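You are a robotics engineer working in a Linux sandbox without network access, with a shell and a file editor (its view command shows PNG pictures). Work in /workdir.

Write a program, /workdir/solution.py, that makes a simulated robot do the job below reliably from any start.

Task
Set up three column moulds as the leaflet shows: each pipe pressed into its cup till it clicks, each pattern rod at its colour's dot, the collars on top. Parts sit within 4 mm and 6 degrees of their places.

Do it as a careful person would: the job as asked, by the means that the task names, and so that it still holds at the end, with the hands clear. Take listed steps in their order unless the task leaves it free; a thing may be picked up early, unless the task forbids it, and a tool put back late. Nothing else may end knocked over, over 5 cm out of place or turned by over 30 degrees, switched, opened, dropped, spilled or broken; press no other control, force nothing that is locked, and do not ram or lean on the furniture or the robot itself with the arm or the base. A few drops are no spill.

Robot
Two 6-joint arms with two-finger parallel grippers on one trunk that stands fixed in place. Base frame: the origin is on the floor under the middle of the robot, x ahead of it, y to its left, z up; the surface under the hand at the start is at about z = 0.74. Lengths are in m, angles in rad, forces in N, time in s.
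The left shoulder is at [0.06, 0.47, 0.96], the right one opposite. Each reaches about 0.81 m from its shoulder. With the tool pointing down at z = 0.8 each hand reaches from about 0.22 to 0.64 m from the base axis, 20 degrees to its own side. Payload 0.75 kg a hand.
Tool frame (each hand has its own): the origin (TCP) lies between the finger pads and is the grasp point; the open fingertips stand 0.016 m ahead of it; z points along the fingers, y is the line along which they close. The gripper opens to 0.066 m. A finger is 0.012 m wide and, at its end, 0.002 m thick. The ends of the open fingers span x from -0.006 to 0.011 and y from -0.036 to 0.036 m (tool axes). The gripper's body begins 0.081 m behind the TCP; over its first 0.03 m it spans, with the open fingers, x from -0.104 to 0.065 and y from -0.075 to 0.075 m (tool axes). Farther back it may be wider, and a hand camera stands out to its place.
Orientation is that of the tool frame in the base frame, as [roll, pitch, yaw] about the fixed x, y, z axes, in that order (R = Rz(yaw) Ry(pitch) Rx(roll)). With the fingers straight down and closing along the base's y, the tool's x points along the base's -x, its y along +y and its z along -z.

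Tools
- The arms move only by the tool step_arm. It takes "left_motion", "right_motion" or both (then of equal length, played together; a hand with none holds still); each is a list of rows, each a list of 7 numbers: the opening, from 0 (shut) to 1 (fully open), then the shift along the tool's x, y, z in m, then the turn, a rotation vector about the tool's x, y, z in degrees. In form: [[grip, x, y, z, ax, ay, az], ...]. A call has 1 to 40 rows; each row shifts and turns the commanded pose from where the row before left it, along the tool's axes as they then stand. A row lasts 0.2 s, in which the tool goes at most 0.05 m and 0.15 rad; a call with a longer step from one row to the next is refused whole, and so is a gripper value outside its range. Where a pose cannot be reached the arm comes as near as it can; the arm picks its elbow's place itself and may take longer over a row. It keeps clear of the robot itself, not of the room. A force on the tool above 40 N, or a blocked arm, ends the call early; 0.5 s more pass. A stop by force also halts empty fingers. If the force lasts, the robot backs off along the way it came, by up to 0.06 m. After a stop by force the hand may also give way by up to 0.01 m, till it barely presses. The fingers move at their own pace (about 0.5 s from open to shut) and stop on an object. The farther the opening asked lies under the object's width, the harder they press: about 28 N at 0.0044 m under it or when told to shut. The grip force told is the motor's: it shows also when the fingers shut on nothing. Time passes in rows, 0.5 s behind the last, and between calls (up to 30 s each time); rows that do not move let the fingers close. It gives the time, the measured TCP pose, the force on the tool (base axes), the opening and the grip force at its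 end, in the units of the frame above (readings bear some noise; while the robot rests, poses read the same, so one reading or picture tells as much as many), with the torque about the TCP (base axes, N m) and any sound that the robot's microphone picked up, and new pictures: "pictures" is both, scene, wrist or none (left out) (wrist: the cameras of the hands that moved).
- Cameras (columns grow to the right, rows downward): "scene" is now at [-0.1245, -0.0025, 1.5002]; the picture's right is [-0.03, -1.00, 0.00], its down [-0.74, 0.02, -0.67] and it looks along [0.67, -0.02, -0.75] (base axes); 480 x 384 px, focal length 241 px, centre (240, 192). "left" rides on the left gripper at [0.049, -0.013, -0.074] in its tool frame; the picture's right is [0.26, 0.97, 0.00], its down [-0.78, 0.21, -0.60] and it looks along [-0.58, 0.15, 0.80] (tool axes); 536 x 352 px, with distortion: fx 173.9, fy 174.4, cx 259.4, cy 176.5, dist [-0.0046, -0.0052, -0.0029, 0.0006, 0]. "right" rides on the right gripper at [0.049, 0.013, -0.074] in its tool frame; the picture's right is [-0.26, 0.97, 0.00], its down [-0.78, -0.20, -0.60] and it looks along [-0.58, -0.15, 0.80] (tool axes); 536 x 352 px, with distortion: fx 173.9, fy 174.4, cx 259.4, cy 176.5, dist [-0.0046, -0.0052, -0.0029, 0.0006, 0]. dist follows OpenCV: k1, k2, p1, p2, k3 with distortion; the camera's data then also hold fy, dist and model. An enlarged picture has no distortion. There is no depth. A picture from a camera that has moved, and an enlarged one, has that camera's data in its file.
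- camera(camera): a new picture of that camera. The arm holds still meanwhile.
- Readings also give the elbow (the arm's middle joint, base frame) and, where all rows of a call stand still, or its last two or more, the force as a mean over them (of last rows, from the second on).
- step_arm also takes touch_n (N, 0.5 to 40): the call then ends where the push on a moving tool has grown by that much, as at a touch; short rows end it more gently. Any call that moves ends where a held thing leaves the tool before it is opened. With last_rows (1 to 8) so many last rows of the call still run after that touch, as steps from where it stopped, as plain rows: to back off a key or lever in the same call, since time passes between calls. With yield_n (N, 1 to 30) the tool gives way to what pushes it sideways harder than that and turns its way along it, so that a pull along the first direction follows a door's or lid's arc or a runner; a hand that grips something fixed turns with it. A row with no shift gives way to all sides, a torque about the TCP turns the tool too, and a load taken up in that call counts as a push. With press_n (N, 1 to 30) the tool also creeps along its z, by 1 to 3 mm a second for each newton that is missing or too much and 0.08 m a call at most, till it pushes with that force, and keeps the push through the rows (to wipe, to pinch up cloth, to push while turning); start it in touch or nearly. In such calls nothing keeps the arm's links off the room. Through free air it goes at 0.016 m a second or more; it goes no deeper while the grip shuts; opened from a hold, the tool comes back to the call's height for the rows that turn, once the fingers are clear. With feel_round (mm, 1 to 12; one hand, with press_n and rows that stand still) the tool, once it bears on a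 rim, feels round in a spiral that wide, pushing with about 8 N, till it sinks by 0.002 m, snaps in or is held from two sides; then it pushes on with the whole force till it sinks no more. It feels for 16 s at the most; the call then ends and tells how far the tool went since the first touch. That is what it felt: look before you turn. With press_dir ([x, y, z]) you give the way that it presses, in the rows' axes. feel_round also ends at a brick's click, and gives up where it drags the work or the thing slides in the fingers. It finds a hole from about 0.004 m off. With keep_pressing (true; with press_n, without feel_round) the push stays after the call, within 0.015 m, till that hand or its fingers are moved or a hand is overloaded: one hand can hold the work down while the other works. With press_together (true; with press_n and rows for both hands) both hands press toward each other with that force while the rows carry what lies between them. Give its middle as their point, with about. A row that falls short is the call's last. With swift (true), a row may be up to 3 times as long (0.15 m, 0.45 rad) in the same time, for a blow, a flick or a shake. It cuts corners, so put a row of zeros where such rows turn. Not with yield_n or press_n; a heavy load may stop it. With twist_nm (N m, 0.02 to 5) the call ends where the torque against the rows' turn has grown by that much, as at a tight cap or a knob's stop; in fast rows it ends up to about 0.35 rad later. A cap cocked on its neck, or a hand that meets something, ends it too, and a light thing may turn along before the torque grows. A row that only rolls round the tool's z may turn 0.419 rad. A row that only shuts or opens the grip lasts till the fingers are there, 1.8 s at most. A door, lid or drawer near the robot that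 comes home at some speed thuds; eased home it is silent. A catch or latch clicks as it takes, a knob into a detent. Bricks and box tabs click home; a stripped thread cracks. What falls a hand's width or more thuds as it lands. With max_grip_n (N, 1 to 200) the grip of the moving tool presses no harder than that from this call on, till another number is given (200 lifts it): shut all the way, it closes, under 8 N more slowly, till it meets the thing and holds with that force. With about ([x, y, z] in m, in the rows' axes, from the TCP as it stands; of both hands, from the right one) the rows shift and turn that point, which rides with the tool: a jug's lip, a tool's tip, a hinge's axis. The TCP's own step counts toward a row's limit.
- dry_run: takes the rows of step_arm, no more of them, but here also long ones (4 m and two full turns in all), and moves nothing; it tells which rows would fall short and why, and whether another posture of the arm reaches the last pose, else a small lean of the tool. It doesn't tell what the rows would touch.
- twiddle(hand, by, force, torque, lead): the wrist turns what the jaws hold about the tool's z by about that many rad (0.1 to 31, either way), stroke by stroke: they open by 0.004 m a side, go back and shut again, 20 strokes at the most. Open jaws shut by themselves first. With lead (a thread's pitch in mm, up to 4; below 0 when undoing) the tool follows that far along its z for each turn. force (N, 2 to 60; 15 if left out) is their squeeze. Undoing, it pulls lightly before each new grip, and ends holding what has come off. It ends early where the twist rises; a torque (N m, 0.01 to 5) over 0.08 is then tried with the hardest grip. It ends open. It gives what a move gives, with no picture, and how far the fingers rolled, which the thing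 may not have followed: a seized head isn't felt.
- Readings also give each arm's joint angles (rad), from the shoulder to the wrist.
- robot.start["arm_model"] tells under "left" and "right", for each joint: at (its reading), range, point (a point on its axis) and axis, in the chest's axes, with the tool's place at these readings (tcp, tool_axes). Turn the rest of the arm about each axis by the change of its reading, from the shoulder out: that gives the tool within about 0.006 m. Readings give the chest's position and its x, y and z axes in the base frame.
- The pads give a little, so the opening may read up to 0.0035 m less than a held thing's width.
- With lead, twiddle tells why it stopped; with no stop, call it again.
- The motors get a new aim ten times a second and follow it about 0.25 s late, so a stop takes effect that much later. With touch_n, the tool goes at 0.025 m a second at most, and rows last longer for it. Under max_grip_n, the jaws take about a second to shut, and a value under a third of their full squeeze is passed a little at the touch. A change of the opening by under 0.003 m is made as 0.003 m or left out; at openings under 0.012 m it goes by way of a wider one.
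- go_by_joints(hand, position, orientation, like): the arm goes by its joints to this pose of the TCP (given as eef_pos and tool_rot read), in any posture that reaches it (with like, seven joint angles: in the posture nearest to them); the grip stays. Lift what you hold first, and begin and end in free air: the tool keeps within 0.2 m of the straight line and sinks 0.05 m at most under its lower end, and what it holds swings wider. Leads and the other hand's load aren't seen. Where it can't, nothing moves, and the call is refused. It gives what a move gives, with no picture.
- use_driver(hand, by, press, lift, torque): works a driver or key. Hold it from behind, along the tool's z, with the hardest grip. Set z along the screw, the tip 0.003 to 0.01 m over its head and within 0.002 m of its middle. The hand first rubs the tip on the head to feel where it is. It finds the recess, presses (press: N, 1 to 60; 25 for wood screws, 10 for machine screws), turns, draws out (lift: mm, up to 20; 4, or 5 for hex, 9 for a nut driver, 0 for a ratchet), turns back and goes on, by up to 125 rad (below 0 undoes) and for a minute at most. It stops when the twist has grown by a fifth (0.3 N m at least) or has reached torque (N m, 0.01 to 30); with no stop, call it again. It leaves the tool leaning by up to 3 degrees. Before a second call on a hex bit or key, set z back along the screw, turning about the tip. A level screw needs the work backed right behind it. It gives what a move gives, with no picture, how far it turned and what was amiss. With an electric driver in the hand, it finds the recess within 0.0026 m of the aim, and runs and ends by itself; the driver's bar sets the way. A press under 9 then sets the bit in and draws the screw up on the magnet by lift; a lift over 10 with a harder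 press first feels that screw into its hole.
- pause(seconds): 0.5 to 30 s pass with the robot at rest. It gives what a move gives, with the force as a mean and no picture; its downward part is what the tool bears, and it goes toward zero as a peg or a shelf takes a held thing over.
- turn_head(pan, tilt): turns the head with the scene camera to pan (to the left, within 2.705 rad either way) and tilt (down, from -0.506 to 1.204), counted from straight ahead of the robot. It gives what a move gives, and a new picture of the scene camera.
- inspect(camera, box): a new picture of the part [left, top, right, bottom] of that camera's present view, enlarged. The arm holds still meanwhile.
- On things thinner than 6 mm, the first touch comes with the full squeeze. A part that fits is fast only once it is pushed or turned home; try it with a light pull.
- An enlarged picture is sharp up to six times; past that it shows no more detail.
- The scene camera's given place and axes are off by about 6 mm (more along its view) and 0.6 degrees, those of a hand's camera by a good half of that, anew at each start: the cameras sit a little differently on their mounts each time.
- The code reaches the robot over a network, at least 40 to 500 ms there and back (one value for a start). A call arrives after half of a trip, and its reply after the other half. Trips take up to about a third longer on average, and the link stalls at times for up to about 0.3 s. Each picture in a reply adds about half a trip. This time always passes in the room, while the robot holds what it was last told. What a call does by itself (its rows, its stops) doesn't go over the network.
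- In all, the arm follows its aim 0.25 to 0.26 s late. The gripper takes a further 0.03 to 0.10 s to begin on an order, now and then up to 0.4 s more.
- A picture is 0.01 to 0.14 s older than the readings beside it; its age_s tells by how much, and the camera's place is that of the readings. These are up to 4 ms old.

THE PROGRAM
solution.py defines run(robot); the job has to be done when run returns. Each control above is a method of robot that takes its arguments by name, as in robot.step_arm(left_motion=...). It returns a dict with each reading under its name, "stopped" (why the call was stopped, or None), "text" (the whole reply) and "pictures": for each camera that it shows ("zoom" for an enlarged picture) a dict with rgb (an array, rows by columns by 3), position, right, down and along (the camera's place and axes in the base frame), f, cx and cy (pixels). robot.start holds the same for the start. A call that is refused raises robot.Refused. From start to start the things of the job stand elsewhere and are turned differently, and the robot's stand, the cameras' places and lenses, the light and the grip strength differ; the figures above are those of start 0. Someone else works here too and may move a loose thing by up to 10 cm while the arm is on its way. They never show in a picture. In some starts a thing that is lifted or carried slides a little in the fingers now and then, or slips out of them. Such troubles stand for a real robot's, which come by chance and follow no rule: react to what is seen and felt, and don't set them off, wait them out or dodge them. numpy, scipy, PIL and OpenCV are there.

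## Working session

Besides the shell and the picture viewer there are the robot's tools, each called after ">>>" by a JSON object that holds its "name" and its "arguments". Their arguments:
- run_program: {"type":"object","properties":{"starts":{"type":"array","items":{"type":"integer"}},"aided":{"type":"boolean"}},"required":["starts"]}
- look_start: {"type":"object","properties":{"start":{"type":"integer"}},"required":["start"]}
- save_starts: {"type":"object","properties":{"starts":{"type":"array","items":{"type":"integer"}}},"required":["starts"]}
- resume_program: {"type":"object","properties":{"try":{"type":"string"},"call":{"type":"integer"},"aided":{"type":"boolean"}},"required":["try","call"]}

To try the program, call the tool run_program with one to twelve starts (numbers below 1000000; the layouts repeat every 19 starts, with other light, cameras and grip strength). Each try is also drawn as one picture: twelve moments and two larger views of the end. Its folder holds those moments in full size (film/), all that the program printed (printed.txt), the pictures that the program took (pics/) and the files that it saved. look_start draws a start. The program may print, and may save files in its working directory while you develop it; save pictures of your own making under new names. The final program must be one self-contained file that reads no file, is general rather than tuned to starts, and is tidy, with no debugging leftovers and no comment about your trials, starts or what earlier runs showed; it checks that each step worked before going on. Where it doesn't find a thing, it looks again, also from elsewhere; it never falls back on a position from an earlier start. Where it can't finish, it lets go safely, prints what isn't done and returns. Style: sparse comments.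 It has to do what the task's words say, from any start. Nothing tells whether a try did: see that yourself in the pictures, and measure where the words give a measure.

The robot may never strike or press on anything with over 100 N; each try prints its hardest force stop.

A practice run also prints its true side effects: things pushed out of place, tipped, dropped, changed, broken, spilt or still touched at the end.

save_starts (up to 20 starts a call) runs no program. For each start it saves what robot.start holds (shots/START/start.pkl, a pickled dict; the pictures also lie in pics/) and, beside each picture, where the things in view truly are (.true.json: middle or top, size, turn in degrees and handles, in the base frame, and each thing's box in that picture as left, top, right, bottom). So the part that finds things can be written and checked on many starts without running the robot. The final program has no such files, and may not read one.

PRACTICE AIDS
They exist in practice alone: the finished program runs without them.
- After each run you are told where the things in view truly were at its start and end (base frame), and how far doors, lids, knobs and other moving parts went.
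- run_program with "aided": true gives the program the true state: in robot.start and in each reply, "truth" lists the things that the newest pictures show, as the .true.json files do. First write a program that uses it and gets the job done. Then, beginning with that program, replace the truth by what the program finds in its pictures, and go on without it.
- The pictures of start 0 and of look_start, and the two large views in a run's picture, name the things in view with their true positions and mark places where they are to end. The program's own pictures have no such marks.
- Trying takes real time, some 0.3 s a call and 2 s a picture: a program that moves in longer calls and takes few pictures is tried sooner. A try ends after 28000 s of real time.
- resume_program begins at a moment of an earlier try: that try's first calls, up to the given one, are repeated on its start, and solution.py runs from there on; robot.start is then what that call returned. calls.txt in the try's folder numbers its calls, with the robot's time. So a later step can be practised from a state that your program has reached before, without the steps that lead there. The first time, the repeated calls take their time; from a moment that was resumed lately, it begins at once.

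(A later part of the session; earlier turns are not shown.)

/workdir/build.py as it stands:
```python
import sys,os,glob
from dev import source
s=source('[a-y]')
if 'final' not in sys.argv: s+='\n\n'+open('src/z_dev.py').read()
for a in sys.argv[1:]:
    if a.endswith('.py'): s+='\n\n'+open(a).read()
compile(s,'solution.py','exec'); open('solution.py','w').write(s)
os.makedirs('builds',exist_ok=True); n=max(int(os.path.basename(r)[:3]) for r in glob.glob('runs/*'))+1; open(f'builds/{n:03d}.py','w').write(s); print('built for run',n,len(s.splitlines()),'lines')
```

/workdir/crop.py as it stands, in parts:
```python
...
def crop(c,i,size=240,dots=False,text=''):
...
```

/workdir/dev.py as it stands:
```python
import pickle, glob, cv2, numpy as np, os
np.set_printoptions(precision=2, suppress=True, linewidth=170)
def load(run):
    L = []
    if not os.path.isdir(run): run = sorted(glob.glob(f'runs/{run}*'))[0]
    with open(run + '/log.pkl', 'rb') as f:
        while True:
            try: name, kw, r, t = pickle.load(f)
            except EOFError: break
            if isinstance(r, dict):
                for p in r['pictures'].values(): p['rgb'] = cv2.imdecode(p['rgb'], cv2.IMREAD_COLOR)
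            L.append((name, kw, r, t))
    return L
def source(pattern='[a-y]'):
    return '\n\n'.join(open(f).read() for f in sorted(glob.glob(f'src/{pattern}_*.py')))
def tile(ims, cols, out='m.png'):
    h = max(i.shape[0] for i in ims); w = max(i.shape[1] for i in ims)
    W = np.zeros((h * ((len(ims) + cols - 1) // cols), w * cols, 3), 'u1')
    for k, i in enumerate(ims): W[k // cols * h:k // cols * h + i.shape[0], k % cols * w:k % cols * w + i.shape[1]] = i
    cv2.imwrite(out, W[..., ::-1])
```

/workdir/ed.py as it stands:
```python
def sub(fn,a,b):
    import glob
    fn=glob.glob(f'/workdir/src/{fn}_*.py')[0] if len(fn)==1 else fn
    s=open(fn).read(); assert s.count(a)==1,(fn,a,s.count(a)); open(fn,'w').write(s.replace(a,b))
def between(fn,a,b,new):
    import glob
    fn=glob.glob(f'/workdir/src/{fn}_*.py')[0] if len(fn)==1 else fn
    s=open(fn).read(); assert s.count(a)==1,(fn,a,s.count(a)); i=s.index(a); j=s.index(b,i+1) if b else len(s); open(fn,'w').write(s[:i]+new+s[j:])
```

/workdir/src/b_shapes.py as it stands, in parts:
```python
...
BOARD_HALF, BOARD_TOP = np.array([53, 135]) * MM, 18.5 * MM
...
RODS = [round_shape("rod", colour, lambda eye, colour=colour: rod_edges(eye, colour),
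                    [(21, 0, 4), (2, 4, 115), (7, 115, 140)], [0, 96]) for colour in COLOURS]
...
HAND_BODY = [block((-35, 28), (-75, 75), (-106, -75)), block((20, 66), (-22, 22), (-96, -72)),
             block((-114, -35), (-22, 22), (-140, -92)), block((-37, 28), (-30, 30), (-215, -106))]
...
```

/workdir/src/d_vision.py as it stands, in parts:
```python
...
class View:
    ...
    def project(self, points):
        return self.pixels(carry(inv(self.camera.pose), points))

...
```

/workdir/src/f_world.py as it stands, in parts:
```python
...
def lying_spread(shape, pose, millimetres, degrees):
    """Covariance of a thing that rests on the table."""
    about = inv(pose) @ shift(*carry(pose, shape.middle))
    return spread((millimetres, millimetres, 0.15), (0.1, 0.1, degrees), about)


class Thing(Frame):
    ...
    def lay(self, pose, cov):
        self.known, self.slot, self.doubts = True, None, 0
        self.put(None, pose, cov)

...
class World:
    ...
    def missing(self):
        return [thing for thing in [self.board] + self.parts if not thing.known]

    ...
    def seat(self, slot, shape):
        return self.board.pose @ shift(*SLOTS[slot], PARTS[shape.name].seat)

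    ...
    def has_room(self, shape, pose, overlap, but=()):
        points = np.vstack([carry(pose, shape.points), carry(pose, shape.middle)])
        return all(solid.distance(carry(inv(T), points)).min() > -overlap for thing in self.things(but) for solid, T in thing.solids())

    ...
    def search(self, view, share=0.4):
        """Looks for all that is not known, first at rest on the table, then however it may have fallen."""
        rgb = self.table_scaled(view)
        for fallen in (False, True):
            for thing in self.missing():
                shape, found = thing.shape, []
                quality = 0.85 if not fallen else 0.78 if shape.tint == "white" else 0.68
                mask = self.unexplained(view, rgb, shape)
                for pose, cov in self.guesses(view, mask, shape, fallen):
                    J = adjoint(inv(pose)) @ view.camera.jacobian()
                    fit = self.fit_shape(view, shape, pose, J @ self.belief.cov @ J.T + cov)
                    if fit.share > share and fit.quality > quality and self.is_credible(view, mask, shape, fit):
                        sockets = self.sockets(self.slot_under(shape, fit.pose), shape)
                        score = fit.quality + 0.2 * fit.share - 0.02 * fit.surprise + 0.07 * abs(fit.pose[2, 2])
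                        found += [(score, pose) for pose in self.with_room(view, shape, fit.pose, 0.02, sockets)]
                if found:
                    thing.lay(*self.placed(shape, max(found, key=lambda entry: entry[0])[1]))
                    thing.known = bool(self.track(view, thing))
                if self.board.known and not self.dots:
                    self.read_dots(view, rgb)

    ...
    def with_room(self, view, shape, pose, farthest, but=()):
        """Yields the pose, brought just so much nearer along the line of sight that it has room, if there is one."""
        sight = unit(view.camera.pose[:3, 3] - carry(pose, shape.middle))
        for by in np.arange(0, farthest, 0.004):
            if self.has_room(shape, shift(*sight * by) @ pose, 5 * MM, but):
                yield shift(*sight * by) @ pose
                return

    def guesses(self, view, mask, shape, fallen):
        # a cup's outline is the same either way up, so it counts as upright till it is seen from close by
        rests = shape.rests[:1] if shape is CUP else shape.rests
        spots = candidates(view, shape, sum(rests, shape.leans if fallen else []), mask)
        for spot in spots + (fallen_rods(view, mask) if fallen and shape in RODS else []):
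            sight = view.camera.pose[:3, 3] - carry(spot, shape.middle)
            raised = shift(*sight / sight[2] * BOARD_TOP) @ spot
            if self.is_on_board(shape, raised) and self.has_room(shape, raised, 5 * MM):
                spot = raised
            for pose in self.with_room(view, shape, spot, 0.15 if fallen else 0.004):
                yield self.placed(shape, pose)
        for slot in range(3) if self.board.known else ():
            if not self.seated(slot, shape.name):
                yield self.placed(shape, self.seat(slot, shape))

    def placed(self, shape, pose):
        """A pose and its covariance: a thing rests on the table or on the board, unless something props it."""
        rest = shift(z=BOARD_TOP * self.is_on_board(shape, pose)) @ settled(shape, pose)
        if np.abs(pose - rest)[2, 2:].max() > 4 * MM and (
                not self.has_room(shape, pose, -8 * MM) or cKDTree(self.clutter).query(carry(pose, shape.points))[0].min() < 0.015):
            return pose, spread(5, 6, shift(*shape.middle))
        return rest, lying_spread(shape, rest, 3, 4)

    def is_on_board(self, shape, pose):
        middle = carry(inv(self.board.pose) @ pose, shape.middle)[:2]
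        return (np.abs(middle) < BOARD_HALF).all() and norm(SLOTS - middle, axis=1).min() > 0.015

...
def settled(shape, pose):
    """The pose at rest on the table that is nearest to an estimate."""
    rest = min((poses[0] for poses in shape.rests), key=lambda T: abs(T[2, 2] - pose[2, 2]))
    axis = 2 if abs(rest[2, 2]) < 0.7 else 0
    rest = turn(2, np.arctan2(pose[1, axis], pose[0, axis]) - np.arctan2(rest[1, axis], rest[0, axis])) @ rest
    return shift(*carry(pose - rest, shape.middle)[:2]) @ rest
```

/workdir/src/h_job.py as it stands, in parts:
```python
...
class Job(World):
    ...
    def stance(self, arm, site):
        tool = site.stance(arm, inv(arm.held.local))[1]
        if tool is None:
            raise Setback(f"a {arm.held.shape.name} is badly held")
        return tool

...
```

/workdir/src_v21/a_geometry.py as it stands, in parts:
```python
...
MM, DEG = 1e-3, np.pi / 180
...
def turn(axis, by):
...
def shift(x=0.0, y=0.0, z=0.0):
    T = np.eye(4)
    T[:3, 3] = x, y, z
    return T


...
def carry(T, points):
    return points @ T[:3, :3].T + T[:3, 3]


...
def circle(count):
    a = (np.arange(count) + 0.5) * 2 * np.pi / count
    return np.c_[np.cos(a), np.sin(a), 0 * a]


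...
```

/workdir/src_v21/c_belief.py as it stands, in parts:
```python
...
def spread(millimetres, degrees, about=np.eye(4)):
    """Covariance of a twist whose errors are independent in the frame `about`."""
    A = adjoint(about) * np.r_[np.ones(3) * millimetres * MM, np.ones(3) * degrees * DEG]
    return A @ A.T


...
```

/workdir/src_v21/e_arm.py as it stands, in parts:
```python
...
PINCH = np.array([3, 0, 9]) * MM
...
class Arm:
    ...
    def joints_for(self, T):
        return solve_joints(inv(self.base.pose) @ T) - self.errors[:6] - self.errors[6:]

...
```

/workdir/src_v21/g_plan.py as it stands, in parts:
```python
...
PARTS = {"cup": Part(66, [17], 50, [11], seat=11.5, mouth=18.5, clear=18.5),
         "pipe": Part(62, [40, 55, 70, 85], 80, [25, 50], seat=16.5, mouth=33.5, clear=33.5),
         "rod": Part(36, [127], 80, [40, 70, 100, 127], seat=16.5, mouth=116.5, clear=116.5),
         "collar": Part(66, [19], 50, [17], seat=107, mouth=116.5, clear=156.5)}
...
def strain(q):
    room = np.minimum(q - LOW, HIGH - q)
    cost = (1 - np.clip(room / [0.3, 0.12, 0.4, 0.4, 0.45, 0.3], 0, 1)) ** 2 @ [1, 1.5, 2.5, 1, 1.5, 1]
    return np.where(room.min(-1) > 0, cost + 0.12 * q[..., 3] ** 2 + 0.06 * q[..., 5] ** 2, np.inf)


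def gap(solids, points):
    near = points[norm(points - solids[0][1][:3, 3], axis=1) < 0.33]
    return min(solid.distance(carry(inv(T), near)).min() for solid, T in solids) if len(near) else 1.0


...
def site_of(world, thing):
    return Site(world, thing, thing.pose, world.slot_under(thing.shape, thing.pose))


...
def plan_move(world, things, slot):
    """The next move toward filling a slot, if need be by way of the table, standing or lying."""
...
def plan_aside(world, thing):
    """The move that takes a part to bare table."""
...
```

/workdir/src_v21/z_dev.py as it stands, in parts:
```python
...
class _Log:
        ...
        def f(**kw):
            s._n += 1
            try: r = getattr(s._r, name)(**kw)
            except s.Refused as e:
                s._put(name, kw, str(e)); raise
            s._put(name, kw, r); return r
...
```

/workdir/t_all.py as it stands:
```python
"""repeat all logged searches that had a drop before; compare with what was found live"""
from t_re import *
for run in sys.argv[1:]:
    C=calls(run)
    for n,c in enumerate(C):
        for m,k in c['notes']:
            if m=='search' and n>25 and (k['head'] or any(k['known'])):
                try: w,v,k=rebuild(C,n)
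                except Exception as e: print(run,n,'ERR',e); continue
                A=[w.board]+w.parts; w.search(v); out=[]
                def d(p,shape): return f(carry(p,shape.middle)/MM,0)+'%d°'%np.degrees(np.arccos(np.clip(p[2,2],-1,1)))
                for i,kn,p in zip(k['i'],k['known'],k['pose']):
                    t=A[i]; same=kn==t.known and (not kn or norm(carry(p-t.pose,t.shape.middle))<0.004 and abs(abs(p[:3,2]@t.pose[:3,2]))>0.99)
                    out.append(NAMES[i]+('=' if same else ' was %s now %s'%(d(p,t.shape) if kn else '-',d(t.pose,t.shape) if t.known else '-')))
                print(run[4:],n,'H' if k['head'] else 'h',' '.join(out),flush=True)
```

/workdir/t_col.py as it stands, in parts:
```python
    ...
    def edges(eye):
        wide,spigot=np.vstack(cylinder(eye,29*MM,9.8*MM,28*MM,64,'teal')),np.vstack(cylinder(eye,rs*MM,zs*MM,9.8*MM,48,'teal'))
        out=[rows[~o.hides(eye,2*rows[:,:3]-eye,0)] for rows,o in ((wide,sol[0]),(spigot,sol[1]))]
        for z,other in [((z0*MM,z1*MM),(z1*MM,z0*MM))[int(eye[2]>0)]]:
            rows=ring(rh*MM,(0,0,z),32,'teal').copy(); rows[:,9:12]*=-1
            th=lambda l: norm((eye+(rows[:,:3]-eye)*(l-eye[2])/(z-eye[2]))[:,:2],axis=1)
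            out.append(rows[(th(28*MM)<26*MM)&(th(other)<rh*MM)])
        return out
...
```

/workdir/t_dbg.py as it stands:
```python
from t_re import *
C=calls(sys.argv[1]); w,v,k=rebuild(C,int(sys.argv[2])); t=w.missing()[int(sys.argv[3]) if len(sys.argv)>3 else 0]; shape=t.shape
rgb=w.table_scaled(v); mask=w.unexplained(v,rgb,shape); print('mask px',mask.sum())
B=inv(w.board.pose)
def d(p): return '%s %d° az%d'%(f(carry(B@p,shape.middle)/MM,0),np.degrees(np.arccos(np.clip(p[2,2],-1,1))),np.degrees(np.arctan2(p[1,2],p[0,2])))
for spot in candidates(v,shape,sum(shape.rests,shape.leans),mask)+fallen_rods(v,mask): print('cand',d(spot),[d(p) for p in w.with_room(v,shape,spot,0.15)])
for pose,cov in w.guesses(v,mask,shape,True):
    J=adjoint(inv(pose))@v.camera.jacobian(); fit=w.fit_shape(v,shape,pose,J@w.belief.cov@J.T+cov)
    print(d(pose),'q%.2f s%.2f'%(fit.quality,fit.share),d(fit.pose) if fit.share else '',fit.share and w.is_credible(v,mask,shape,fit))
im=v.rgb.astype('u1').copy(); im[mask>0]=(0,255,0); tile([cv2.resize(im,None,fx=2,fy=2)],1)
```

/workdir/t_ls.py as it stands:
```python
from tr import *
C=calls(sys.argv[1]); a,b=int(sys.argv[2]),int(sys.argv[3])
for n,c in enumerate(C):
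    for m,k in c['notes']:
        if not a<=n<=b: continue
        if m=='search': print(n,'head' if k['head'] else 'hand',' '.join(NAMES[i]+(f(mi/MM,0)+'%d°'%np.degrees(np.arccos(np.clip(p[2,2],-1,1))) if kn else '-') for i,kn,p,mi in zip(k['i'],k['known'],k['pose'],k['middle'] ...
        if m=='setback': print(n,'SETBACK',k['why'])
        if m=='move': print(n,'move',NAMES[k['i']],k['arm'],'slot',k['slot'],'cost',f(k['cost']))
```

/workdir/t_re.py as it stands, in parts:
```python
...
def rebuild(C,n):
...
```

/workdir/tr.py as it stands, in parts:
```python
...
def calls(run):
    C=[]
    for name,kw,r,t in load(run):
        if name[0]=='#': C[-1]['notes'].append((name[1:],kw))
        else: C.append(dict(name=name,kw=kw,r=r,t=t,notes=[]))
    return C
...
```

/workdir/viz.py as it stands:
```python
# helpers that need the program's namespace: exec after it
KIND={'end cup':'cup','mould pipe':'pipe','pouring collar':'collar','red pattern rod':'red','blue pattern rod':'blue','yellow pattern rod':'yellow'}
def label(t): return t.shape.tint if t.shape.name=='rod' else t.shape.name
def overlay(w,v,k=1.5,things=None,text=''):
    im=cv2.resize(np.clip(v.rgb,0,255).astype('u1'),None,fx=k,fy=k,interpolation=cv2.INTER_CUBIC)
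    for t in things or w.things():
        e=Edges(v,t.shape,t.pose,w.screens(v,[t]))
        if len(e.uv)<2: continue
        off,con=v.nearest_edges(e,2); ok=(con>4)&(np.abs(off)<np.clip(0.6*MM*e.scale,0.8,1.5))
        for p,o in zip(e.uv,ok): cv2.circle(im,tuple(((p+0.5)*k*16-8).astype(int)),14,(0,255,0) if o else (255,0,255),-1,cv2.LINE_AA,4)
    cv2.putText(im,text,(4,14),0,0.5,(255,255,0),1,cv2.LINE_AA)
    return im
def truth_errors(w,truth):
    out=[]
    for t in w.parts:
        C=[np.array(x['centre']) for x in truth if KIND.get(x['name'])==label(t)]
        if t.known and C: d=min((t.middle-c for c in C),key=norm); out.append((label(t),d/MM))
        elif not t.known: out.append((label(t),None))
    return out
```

View /workdir/m.png

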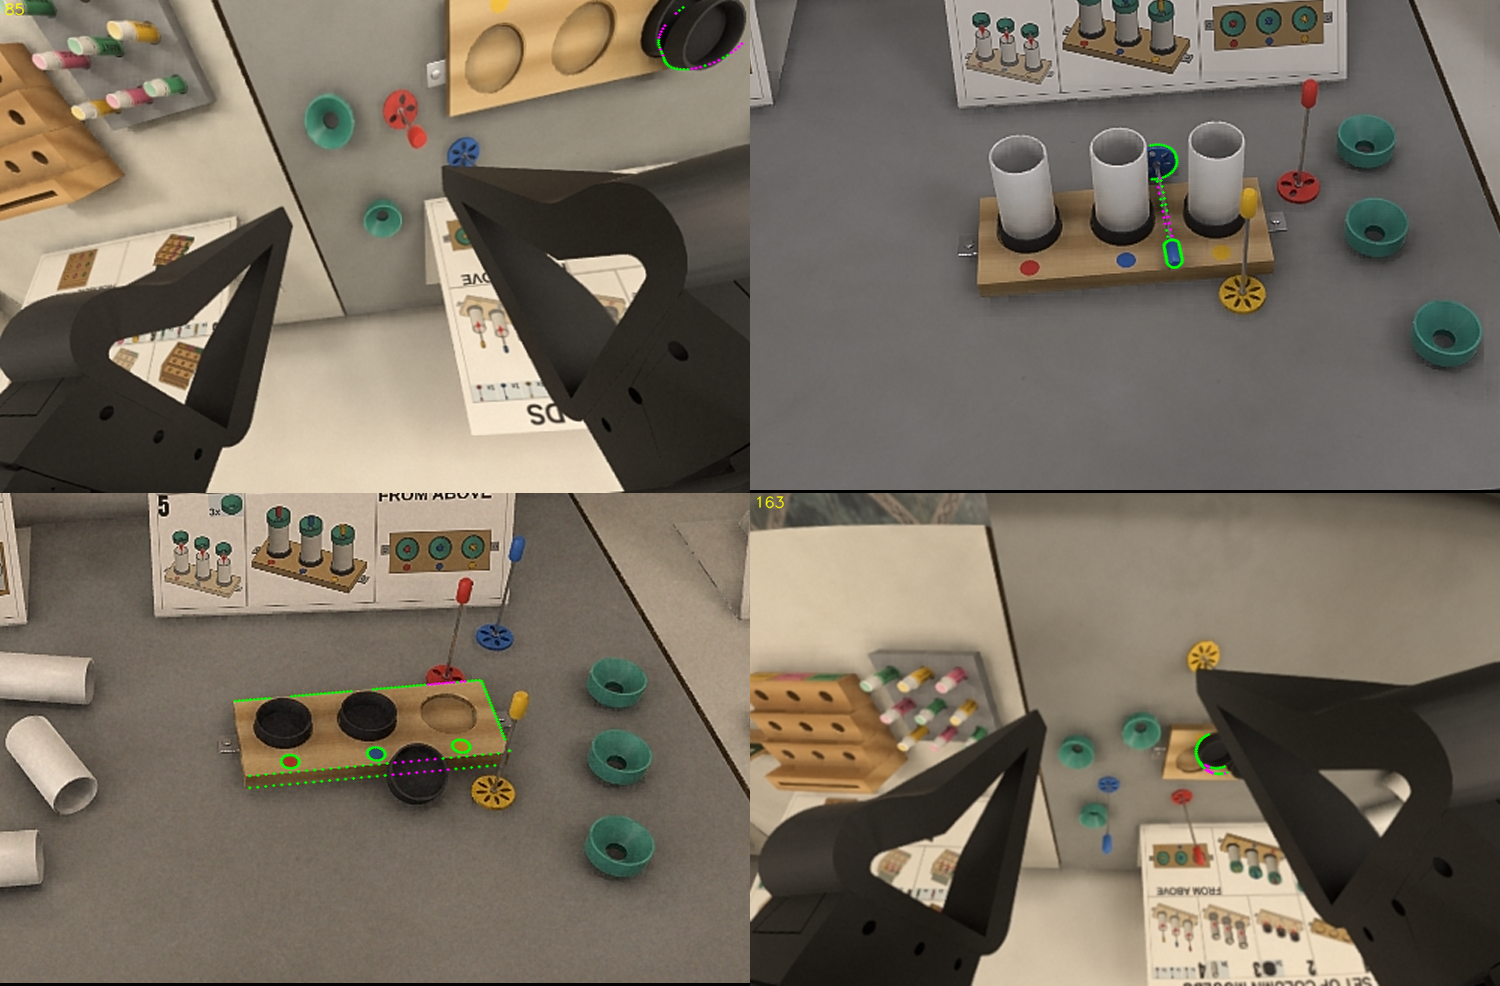

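```bash
cd /workdir && export OMP_NUM_THREADS=1 && python3 - <<'E'
from ed import *
sub('f',"not self.has_room(shape, pose, -8 * MM) or cKDTree","not self.has_room(shape, pose, -0.015) or cKDTree")
E
rm m.png; python3 t_re.py 019_start24:77,81 022_start31:103 021_start21:$(python3 t_ls.py 021_start21 20 900 | grep -m1 head | cut -d' ' -f1) | cut -c1-420; ls -la m.png
```

```text
019_start24 77 t5 [('cup', False)] | c(27 100 40) 86° q0.91 s0.69 !4.8 ok | c(6 104 62) 43° q0.73 s1.00 !0.9 NO
019_start24 81 t9 [('cup', True)] | c(6 0 19) 2° q1.00 s0.60 !0.7 NO | c(6 0 19) 2° q1.00 s0.60 !0.7 NO | c(6 -84 19) 2° q0.98 s0.57 !1.0 NO | c(6 -84 19) 2° q0.98 s0.57 !1.0 NO | c(23 101 45) 100° q0.73 s0.63 !3.0 ok
022_start31 103 t4 [('cup', False)] | c(-84 -26 37) 45° q0.93 s1.00 !5.0 ok | c(-89 -27 43) 44° q0.90 s1.00 !2.1 ok | c(184 650 22) 44° q0.79 s1.00 !2.7 NO | c(176 636 29) 44° q0.78 s1.00 !0.4 NO | c(-71 -33 19) 25° q0.76 s1.00 !3.9 okTraceback (most recent call last):
  File "/workdir/t_re.py", line 23, in <module>
    for n in map(int,ns.split(',')):
             ~~~^^^^^^^^^^^^^^^^^^^
ValueError: invalid literal for int() with base 10: ''
ls: cannot access 'm.png': No such file or directory
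```

View /workdir/m.png

```text
The path /workdir/m.png does not exist. Please provide a valid path.
```

```bash
cd /workdir && export OMP_NUM_THREADS=1 && cat > t_zoom.py <<'E'
"""t_zoom.py RUN:n:x,y,z ... : enlarged crop round a board-relative point, with the best fits drawn"""
from t_re import *
ims=[]
for arg in sys.argv[1:]:
    run,n,p=arg.split(':'); C=calls(run); w,v,k=rebuild(C,int(n)); c=v.project(carry(w.board.pose,np.array(eval(p))*MM)[None])[0].astype(int); log=[]
    cred=World.is_credible
    def ic(w,view,mask,shape,fit): r=cred(w,view,mask,shape,fit); log.append((fit.quality,r,fit)); return r
    World.is_credible=ic; w.search(v); World.is_credible=cred
    R=60; crop=np.clip(v.rgb[max(c[1]-R,0):c[1]+R,max(c[0]-R,0):c[0]+R]/255,0,1)**0.6*255; o=np.maximum(c-R,0)
    for fit in [None]+[l[2] for l in sorted(log,key=lambda l:-l[0]) if l[1]][:2]:
        im=cv2.resize(crop.astype('u1'),None,fx=4,fy=4,interpolation=cv2.INTER_CUBIC)
        if fit:
            for u,g in zip(fit.edges.uv,fit.found): cv2.circle(im,tuple(((u-o+.5)*4).astype(int)),1,(0,255,0) if g else (255,0,255),-1)
        ims.append(im)
tile(ims,3)
E
python3 t_zoom.py 019_start24:77:8,95,40 022_start31:103:-75,-33,20 && ls -la m.png
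```

```text
-rw-r--r-- 1 agent agent 1117381 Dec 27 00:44 m.png
```

View /workdir/m.png

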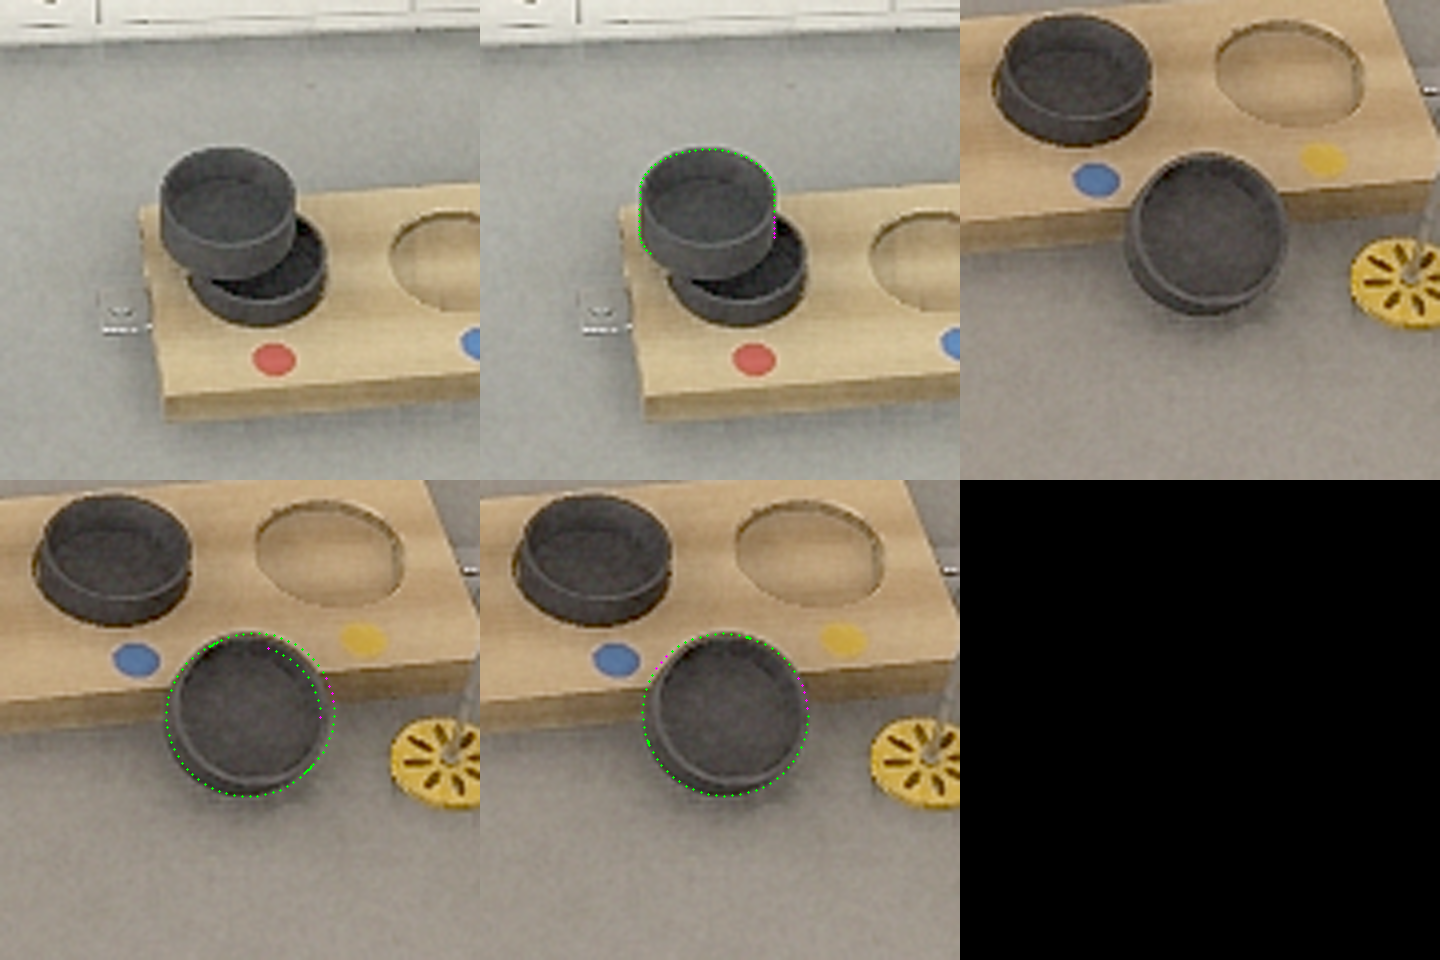

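```bash
cd /workdir && export OMP_NUM_THREADS=1 && python3 - <<'E'
from ed import *
sub('f',"found += [(score, pose) for pose in self.with_room","found += [(score, pose, cov) for pose in self.with_room")
sub('f',"thing.lay(*self.placed(shape, max(found, key=lambda entry: entry[0])[1]))","thing.lay(*max(found, key=lambda entry: entry[0])[1:])")
sub('f',"not self.has_room(shape, pose, -0.015) or cKDTree","not self.has_room(shape, pose, -0.01) or cKDTree")
E
(python3 t_all.py 022_start26 022_start27 022_start28 022_start29 > b1.txt 2>&1; python3 t_survey.py 0 1 2 3 4 5 6 7 8 9 > s1.txt 2>&1 ) & timeout 560 python3 t_all.py 022_start30 022_start31 022_start32 022_start33 019_start23 019_start24 > b2.txt 2>&1; python3 t_survey.py 10 11 12 13 14 15 16 17 18 > s2.txt 2>&1; wait; cat a1.txt a2.txt > a.txt; cat b1.txt b2.txt > b.txt; diff a.txt b.txt | grep '^>' ; cut -c1-150 s1.txt s2.txt
```

```text
> start26 136 h c0 was (491 -235 772)21° now (491 -233 771)0°
> start26 190 h c0 was (478 -241 792)68° now (490 -234 771)3°
> start26 212 h c0 was (473 -204 787)107° now (496 -241 766)0°
> start26 229 h c0 was (476 -248 784)95° now (489 -235 772)3°
> start26 267 h c0 was (487 -245 782)23° now (487 -248 790)89°
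> start26 289 h c0 was (475 -207 785)105° now (494 -239 767)0°
> start26 320 h c0 was (483 -221 775)26° now (495 -240 766)0°
> start27 578 H rb was - now (719 -198 790)62° k1 was - now (631 -543 754)179°
> start28 444 H ry was (381 -138 751)95° now (379 -137 754)95°
> start30 501 H rr was - now (525 -213 773)96° rb=
> start30 503 h rr was (525 -214 764)87° now (527 -212 771)96°
> start31 103 H c1 was (478 -254 768)107° now (470 -251 778)48°
> start24 351 H rr was (610 -269 750)95° now (606 -267 754)96°
0 f 711 t13.4 board [ 514.57 -126.19] missing [] max err 15.1 | 1 +.+....+.++++ 1 +++++.+.+..+. 1 +......+.++.+ 1 +++..+.X....+ | mean [ 8.95 -6.93] s
1 f 712 t13.8 board [518.32 -18.36] missing [] max err 22.7 | 1 +X....+X++XX+ 1 .+++++++..... 1 +XX.X...X+++. 1 +X+.+.+..+... | mean [15.36  1.09] sd 
2 f 709 t16.7 board [ 512.  -126.1] missing [] max err 8.2 | 1 ...+...++++++ 1 +++++++..++.. 1 +......+....+ 1 +.+.++++..... | mean [ 2.11 -5.69] sd [
3 f 710 t12.1 board [ 497.1 -172.2] missing [] max err 11.3 | 1 ........+.+++ 1 ++++.+.+++..+ 1 +.......+.++. 1 +++..++.+.++. | mean [-8.68 -3.08] sd 
4 f 708 t20.5 board [495.08 -26.59] missing [] max err 18.2 | 1 +.+....++++++ 1 .++++++..+... 1 +++..+.++.+++ 1 +++.++.+..... | mean [-14.51  -6.51] s
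5 f 706 t12.5 board [ 509.45 -234.86] missing [] max err 21.2 | 1 .......++++++ 1 +++++..+....+ 1 +........X++. 1 +++.+.+..++.. | mean [  3.88 -15.39]
6 f 709 t11.8 board [ 511.21 -330.69] missing [] max err 31.7 | 1 .........++++ 1 +X..+X+XXX... 1 .........+.++ 1 +X..XXX..X.XX | mean [ 16.83 -18.96]
7 f 709 t13.1 board [ 508.82 -165.53] missing [] max err 17.3 | 1 .+.....+.++++ 1 +X.X.++XX.... 1 +........X.XX 1 +X+.+XX..X..X | mean [10.39  0.83] s
8 f 709 t15.7 board [ 558.32 -122.71] missing ['cup'] max err 10.1 | 1 +.+...+X++++ 1 ++++.++..... 1 +......+++.+ 1 ++..+++.X... | mean [ 4.66 -3.78] 
9 f 711 t13.4 board [507.53 -11.64] missing [] max err 14.3 | 1 +......+++++. 1 .+++++++..... 1 +...X...++++. 1 +.+.+.+...... | mean [-4.4   8.57] sd 
10 f 711 t22.6 board [ 495.92 -319.29] missing [] max err 44.1 | 1 ..........+++ 1 ++.++++.+++.. 1 .......++..++ 1 ++X++.+.+..+. | mean [-18.69   4.09
11 f 711 t29.8 board [ 508.26 -167.34] missing [] max err 21.2 | 1 .......+.++++ 1 .+XX.++...... 1 ..+....+.+.++ 1 +XXXX..X.X... | mean [14.46 -2.54] 
12 f 716 t12.6 board [ 559.52 -229.04] missing [] max err 15.3 | 1 .........++++ 1 ++++++++.+.+. 1 +.......X.+++ 1 ++++++..+...+ | mean [  4.62 -10.34
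13 f 712 t13.2 board [ 511.27 -228.14] missing [] max err 19.4 | 1 ........+++++ 1 +.+X++..++... 1 +......XX..++ 1 +++.++..X...+ | mean [  6.48 -10.01
14 f 713 t12.7 board [ 509.26 -214.68] missing [] max err 12.7 | 1 +...+..X.+X++ 1 +X...++.XXX.. 1 +..........++ 1 +.+..++..X.X. | mean [8.52 0.83] sd
15 f 710 t16.2 board [516.48 -19.14] missing [] max err 8.9 | 1 +.+.+..++++++ 1 .++.+++..+... 1 ++.....++.+.. 1 ++..+.+.+.... | mean [6.23 0.69] sd [0
16 f 710 t20.5 board [500.04 -25.07] missing [] max err 11.8 | 1 +.+....+++.++ 1 .++++++.+.... 1 +.++..++.++++ 1 +.++..++..... | mean [-8.27 -5.2 ] sd
17 f 711 t12.5 board [510.68 -12.21] missing [] max err 12.1 | 1 +.+...++++++. 1 .++++++..+.+. 1 +......++.+.+ 1 +++..++.+.... | mean [4.15 7.25] sd [
18 f 716 t11.7 board [504.43 -25.24] missing [] max err 8.2 | 1 +.....++++.++ 1 .++++++..+... 1 +.+.....+.++. 1 +++..++.+.... | mean [-4.28 -5.58] sd 
```

```bash
cd /workdir && export OMP_NUM_THREADS=1 && cat dev.py | head -20; mkdir -p /tmp/old && cp -r *.py /tmp/old/ && rm -rf /tmp/old/src && cp -r src_v21 /tmp/old/src && ln -sfn /workdir/runs /tmp/old/runs && cd /tmp/old && sed -i 's#/workdir/src#/tmp/old/src#' dev.py && python3 t_survey.py 1 6 8 11 | cut -c1-150
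```

```text
import pickle, glob, cv2, numpy as np, os
np.set_printoptions(precision=2, suppress=True, linewidth=170)
def load(run):
    L = []
    if not os.path.isdir(run): run = sorted(glob.glob(f'runs/{run}*'))[0]
    with open(run + '/log.pkl', 'rb') as f:
        while True:
            try: name, kw, r, t = pickle.load(f)
            except EOFError: break
            if isinstance(r, dict):
                for p in r['pictures'].values(): p['rgb'] = cv2.imdecode(p['rgb'], cv2.IMREAD_COLOR)
            L.append((name, kw, r, t))
    return L
def source(pattern='[a-y]'):
    return '\n\n'.join(open(f).read() for f in sorted(glob.glob(f'src/{pattern}_*.py')))
def tile(ims, cols, out='m.png'):
    h = max(i.shape[0] for i in ims); w = max(i.shape[1] for i in ims)
    W = np.zeros((h * ((len(ims) + cols - 1) // cols), w * cols, 3), 'u1')
    for k, i in enumerate(ims): W[k // cols * h:k // cols * h + i.shape[0], k % cols * w:k % cols * w + i.shape[1]] = i
    cv2.imwrite(out, W[..., ::-1])
1 f 712 t12.1 board [518.55 -18.23] missing [] max err 11.8 | 1 ++..+..++++++ 1 .+++++++..... 1 +++...+.++++. 1 +++.+.+.+.... | mean [8.72 1.45] sd [1
6 f 709 t11.6 board [ 514.05 -332.96] missing [] max err 16.3 | 1 .........++++ 1 ++..+++++++.+ 1 .........+.++ 1 +++.+++..+.++ | mean [  5.01 -12.39]
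8 f 709 t11.5 board [ 560.26 -122.79] missing [] max err 3.8 | 1 +.+..+.+.++++ 1 ++++.++.+.... 1 +......+.+.++ 1 +++.++++..... | mean [ 0.75 -2.74] sd
11 f 711 t12.6 board [ 511.19 -168.88] missing [] max err 6.2 | 1 ........X++++ 1 +++++.+..+... 1 +.+.....++.++ 1 ++++++..++... | mean [1.86 1.08] sd 
```

```bash
cd /workdir && export OMP_NUM_THREADS=1 && python3 - <<'E'
from ed import *
sub('f',"""                for pose, cov in self.guesses(view, mask, shape, fallen):
""","""                for guess in self.guesses(view, mask, shape, fallen):
                    propped = self.is_propped(shape, guess)
                    pose, cov = self.placed(shape, guess, propped)
""")
sub('f',"found += [(score, pose, cov) for pose in self.with_room(view, shape, fit.pose, 0.02, sockets)]",
 "found += [(score, *self.placed(shape, pose, propped))\n                                  for pose in self.with_room(view, shape, fit.pose, 0.02, sockets)]")
sub('f',"""            for pose in self.with_room(view, shape, spot, 0.15 if fallen else 0.004):
                yield self.placed(shape, pose)
""","""            yield from self.with_room(view, shape, spot, 0.15 if fallen else 0.004)
""")
sub('f',"yield self.placed(shape, self.seat(slot, shape))","yield self.seat(slot, shape)")
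between('f',"    def placed(self, shape, pose):","    def is_on_board",'''    def resting(self, shape, pose):
        return shift(z=BOARD_TOP * self.is_on_board(shape, pose)) @ settled(shape, pose)

    def is_propped(self, shape, pose):
        """Whether a thing is off its rest on the table or the board, with something near that can hold it so."""
        return np.abs(pose - self.resting(shape, pose))[2, 2:].max() > 4 * MM and (
            not self.has_room(shape, pose, -0.01) or cKDTree(self.clutter).query(carry(pose, shape.points))[0].min() < 0.015)

    def placed(self, shape, pose, propped):
        """A pose and its covariance."""
        if propped:
            return pose, spread(5, 6, shift(*shape.middle))
        return self.resting(shape, pose), lying_spread(shape, self.resting(shape, pose), 3, 4)

''')
E
sed -i 's/^for pose,cov in w.guesses(v,mask,shape,True):/for g in w.guesses(v,mask,shape,True):\n    pose,cov=w.placed(shape,g,w.is_propped(shape,g))/' t_dbg.py
(python3 t_all.py 022_start26 022_start27 022_start28 022_start29 > b1.txt 2>&1; python3 t_survey.py 0 1 2 3 4 5 6 7 8 9 > s1.txt 2>&1 ) & timeout 560 python3 t_all.py 022_start30 022_start31 022_start32 022_start33 019_start23 019_start24 > b2.txt 2>&1; python3 t_survey.py 10 11 12 13 14 15 16 17 18 > s2.txt 2>&1; wait; cat b1.txt b2.txt > b.txt; diff a.txt b.txt | grep '^>' ; cut -c1-130 s1.txt s2.txt
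```

```text
> start26 190 h c0 was (478 -241 792)68° now (490 -234 771)3°
> start26 229 h c0 was (476 -248 784)95° now (489 -235 772)3°
> start31 103 H c1 was (478 -254 768)107° now (470 -251 778)48°
0 f 711 t12.0 board [ 515.4  -126.39] missing [] max err 10.6 | 1 +.+....++++++ 1 ++++++.+..+.. 1 +.......++.++ 1 +++...+.+..+. | 
1 f 712 t11.9 board [518.55 -18.23] missing [] max err 11.8 | 1 ++..+..++++++ 1 .+++++++..... 1 +++...+.++++. 1 +++.+.+.+.... | me
2 f 709 t12.5 board [ 513.88 -126.32] missing [] max err 9.1 | 1 ...+...++++++ 1 +++++++..++.. 1 +.......+..+. 1 +.+.+++.+.... | m
3 f 710 t12.5 board [ 499.83 -173.08] missing [] max err 12.1 | 1 ..........+++ 1 ++++.+.+++..+ 1 +.......+.++. 1 +++..++.+.++. | 
4 f 708 t13.6 board [497.53 -25.91] missing [] max err 16.0 | 1 +.+....++++++ 1 .++++++..+... 1 +++..+.++.+++ 1 +++.++..+.... | me
5 f 706 t12.2 board [ 511.8  -235.33] missing [] max err 18.7 | 1 .......++++++ 1 +++++..+...+. 1 +.......+++.+ 1 +++.+.+..++.. | 
6 f 709 t12.1 board [ 514.05 -332.96] missing [] max err 16.3 | 1 .........++++ 1 ++..+++++++.+ 1 .........+.++ 1 +++.+++..+.++ | 
7 f 709 t13.2 board [ 511.94 -167.64] missing [] max err 6.4 | 1 .+.....++.+++ 1 ++.++.+.++... 1 ++.....+...++ 1 +++.++++...++ | m
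8 f 709 t11.8 board [ 560.26 -122.79] missing [] max err 3.8 | 1 +.+..+.+.++++ 1 ++++.++.+.... 1 +......+.+.++ 1 +++.++++..... | m
9 f 711 t14.4 board [509.9  -12.85] missing [] max err 8.6 | 1 +......+++++. 1 .+++++++..... 1 +.+.+...++++. 1 +.+.++....... | mea
10 f 711 t13.8 board [ 498.51 -319.4 ] missing [] max err 12.9 | 1 .........++++ 1 ++.++++.++++. 1 .......+.++.+ 1 +++++.++.++.+ |
11 f 711 t12.7 board [ 511.19 -168.88] missing [] max err 6.2 | 1 ........X++++ 1 +++++.+..+... 1 +.+.....++.++ 1 ++++++..++... | 
12 f 716 t15.5 board [ 561.57 -229.74] missing [] max err 12.0 | 1 ..........+++ 1 +++++++.+++.. 1 +......++.+++ 1 ++++++.+....+ |
13 f 712 t13.9 board [ 514.32 -229.14] missing [] max err 13.3 | 1 .......++++++ 1 +.++++.+.+... 1 +......++..++ 1 +++.++.++...+ |
14 f 713 t13.3 board [ 513.09 -217.03] missing [] max err 7.3 | 1 +....+.++++++ 1 +++++.+.+++.. 1 +......+...++ 1 +.+.+.+..+.+. | 
15 f 710 t11.8 board [517.65 -20.07] missing [] max err 9.7 | 1 +.+.+..++++++ 1 .++.+++..+... 1 ++.....++.+.. 1 ++..+.+.+.... | me
16 f 710 t12.0 board [501.67 -25.1 ] missing [] max err 11.5 | 1 +.+....+++.++ 1 .++++++.+.... 1 +.++..++.++++ 1 +.++..++..... | m
17 f 711 t12.9 board [512.13 -12.79] missing [] max err 8.9 | 1 +.+...++++++. 1 .++++++..+.+. 1 ++.....++.+.+ 1 +++.+.+.+.... | me
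18 f 716 t13.1 board [505.89 -25.2 ] missing [] max err 7.9 | 1 +....+.+++.++ 1 .++++++.+.... 1 +.+....+..++. 1 +++..+++..... | me
```

```bash
cd /workdir && export OMP_NUM_THREADS=1 && cat > t_why.py <<'E'
from t_re import *
for arg in sys.argv[1:]:
    run,n=arg.split(':'); C=calls(run); w,v,k=rebuild(C,int(n)); M=w.missing(); w.search(v)
    for t in M:
        if not t.known: print(label(t),'not found'); continue
        s=site_of(w,t); t0=time.time()
        for a in w.arms:
            res=[]
            for (h,tilt) in PARTS[t.shape.name].holds+PARTS[t.shape.name].spare_holds:
                hold=shift(z=h*MM)@turn(1,np.pi-tilt*DEG)@shift(*-PINCH)
                if gap([(so,hold) for so in HAND_BODY],t.shape.points)<=12*MM: continue
                c=s.stance(a,hold)[0]; reach=strain(a.joints_for(s.poses@hold)).min()
                res.append((c,reach,h,tilt))
            print(arg,label(t),f(t.middle/MM,0),a.name,'reachable',sum(r[1]<np.inf for r in res),'feasible',[(round(r[0],1),r[2],r[3]) for r in sorted(res)[:6] if r[0]<np.inf])
        slot=w.dots.index(t.shape.tint) if t.shape in RODS else 0
        m=plan_move(w,[t],slot); print('  move',m and (m[1].name,m[4].slot),'aside',bool(plan_aside(w,t)),'t%.0f'%(time.time()-t0))
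E
python3 t_why.py 022_start27:450 022_start27:522 022_start30:347
```

```text
022_start27:450 red (690 -148 755) left reachable 0 feasible []
022_start27:450 red (690 -148 755) right reachable 26 feasible []
  move None aside False t2
022_start27:450 blue (720 -198 789) left reachable 0 feasible []
022_start27:450 blue (720 -198 789) right reachable 24 feasible [(np.float64(1.3), 100, 105), (np.float64(1.6), 70, 105), (np.float64(1.7), 70, 90), (np.float64(3.1), 127, 120), (np.float64(4.1), 40, 90)]
  move ('right', None) aside True t2
022_start27:522 blue (719 -198 790) left reachable 0 feasible []
022_start27:522 blue (719 -198 790) right reachable 25 feasible [(np.float64(1.6), 100, 105), (np.float64(1.7), 70, 90), (np.float64(3.5), 127, 105), (np.float64(4.1), 70, 105)]
  move ('right', None) aside True t2
022_start27:522 collar (630 -543 754) left reachable 0 feasible []
022_start27:522 collar (630 -543 754) right reachable 13 feasible [(np.float64(0.9), 17, -165), (np.float64(1.0), 17, 180), (np.float64(1.0), 17, 165), (np.float64(1.3), 17, -150), (np.float64(1.3), 17, 150), (np.float64(1.6), 17, -135)]
  move ('right', None) aside True t2
022_start30:347 red (525 -212 767) left reachable 0 feasible []
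022_start30:347 red (525 -212 767) right reachable 65 feasible [(np.float64(3.2), 127, -60), (np.float64(3.3), 127, 70), (np.float64(3.4), 127, 60), (np.float64(3.4), 127, 60), (np.float64(3.5), 127, 40), (np.float64(3.5), 127, -45)]
  move ('right', 0) aside True t1
```

```bash
cd /workdir && export OMP_NUM_THREADS=1 && cp -r src src_v23 && python3 build.py
```

```text
built for run 23 1780 lines
```

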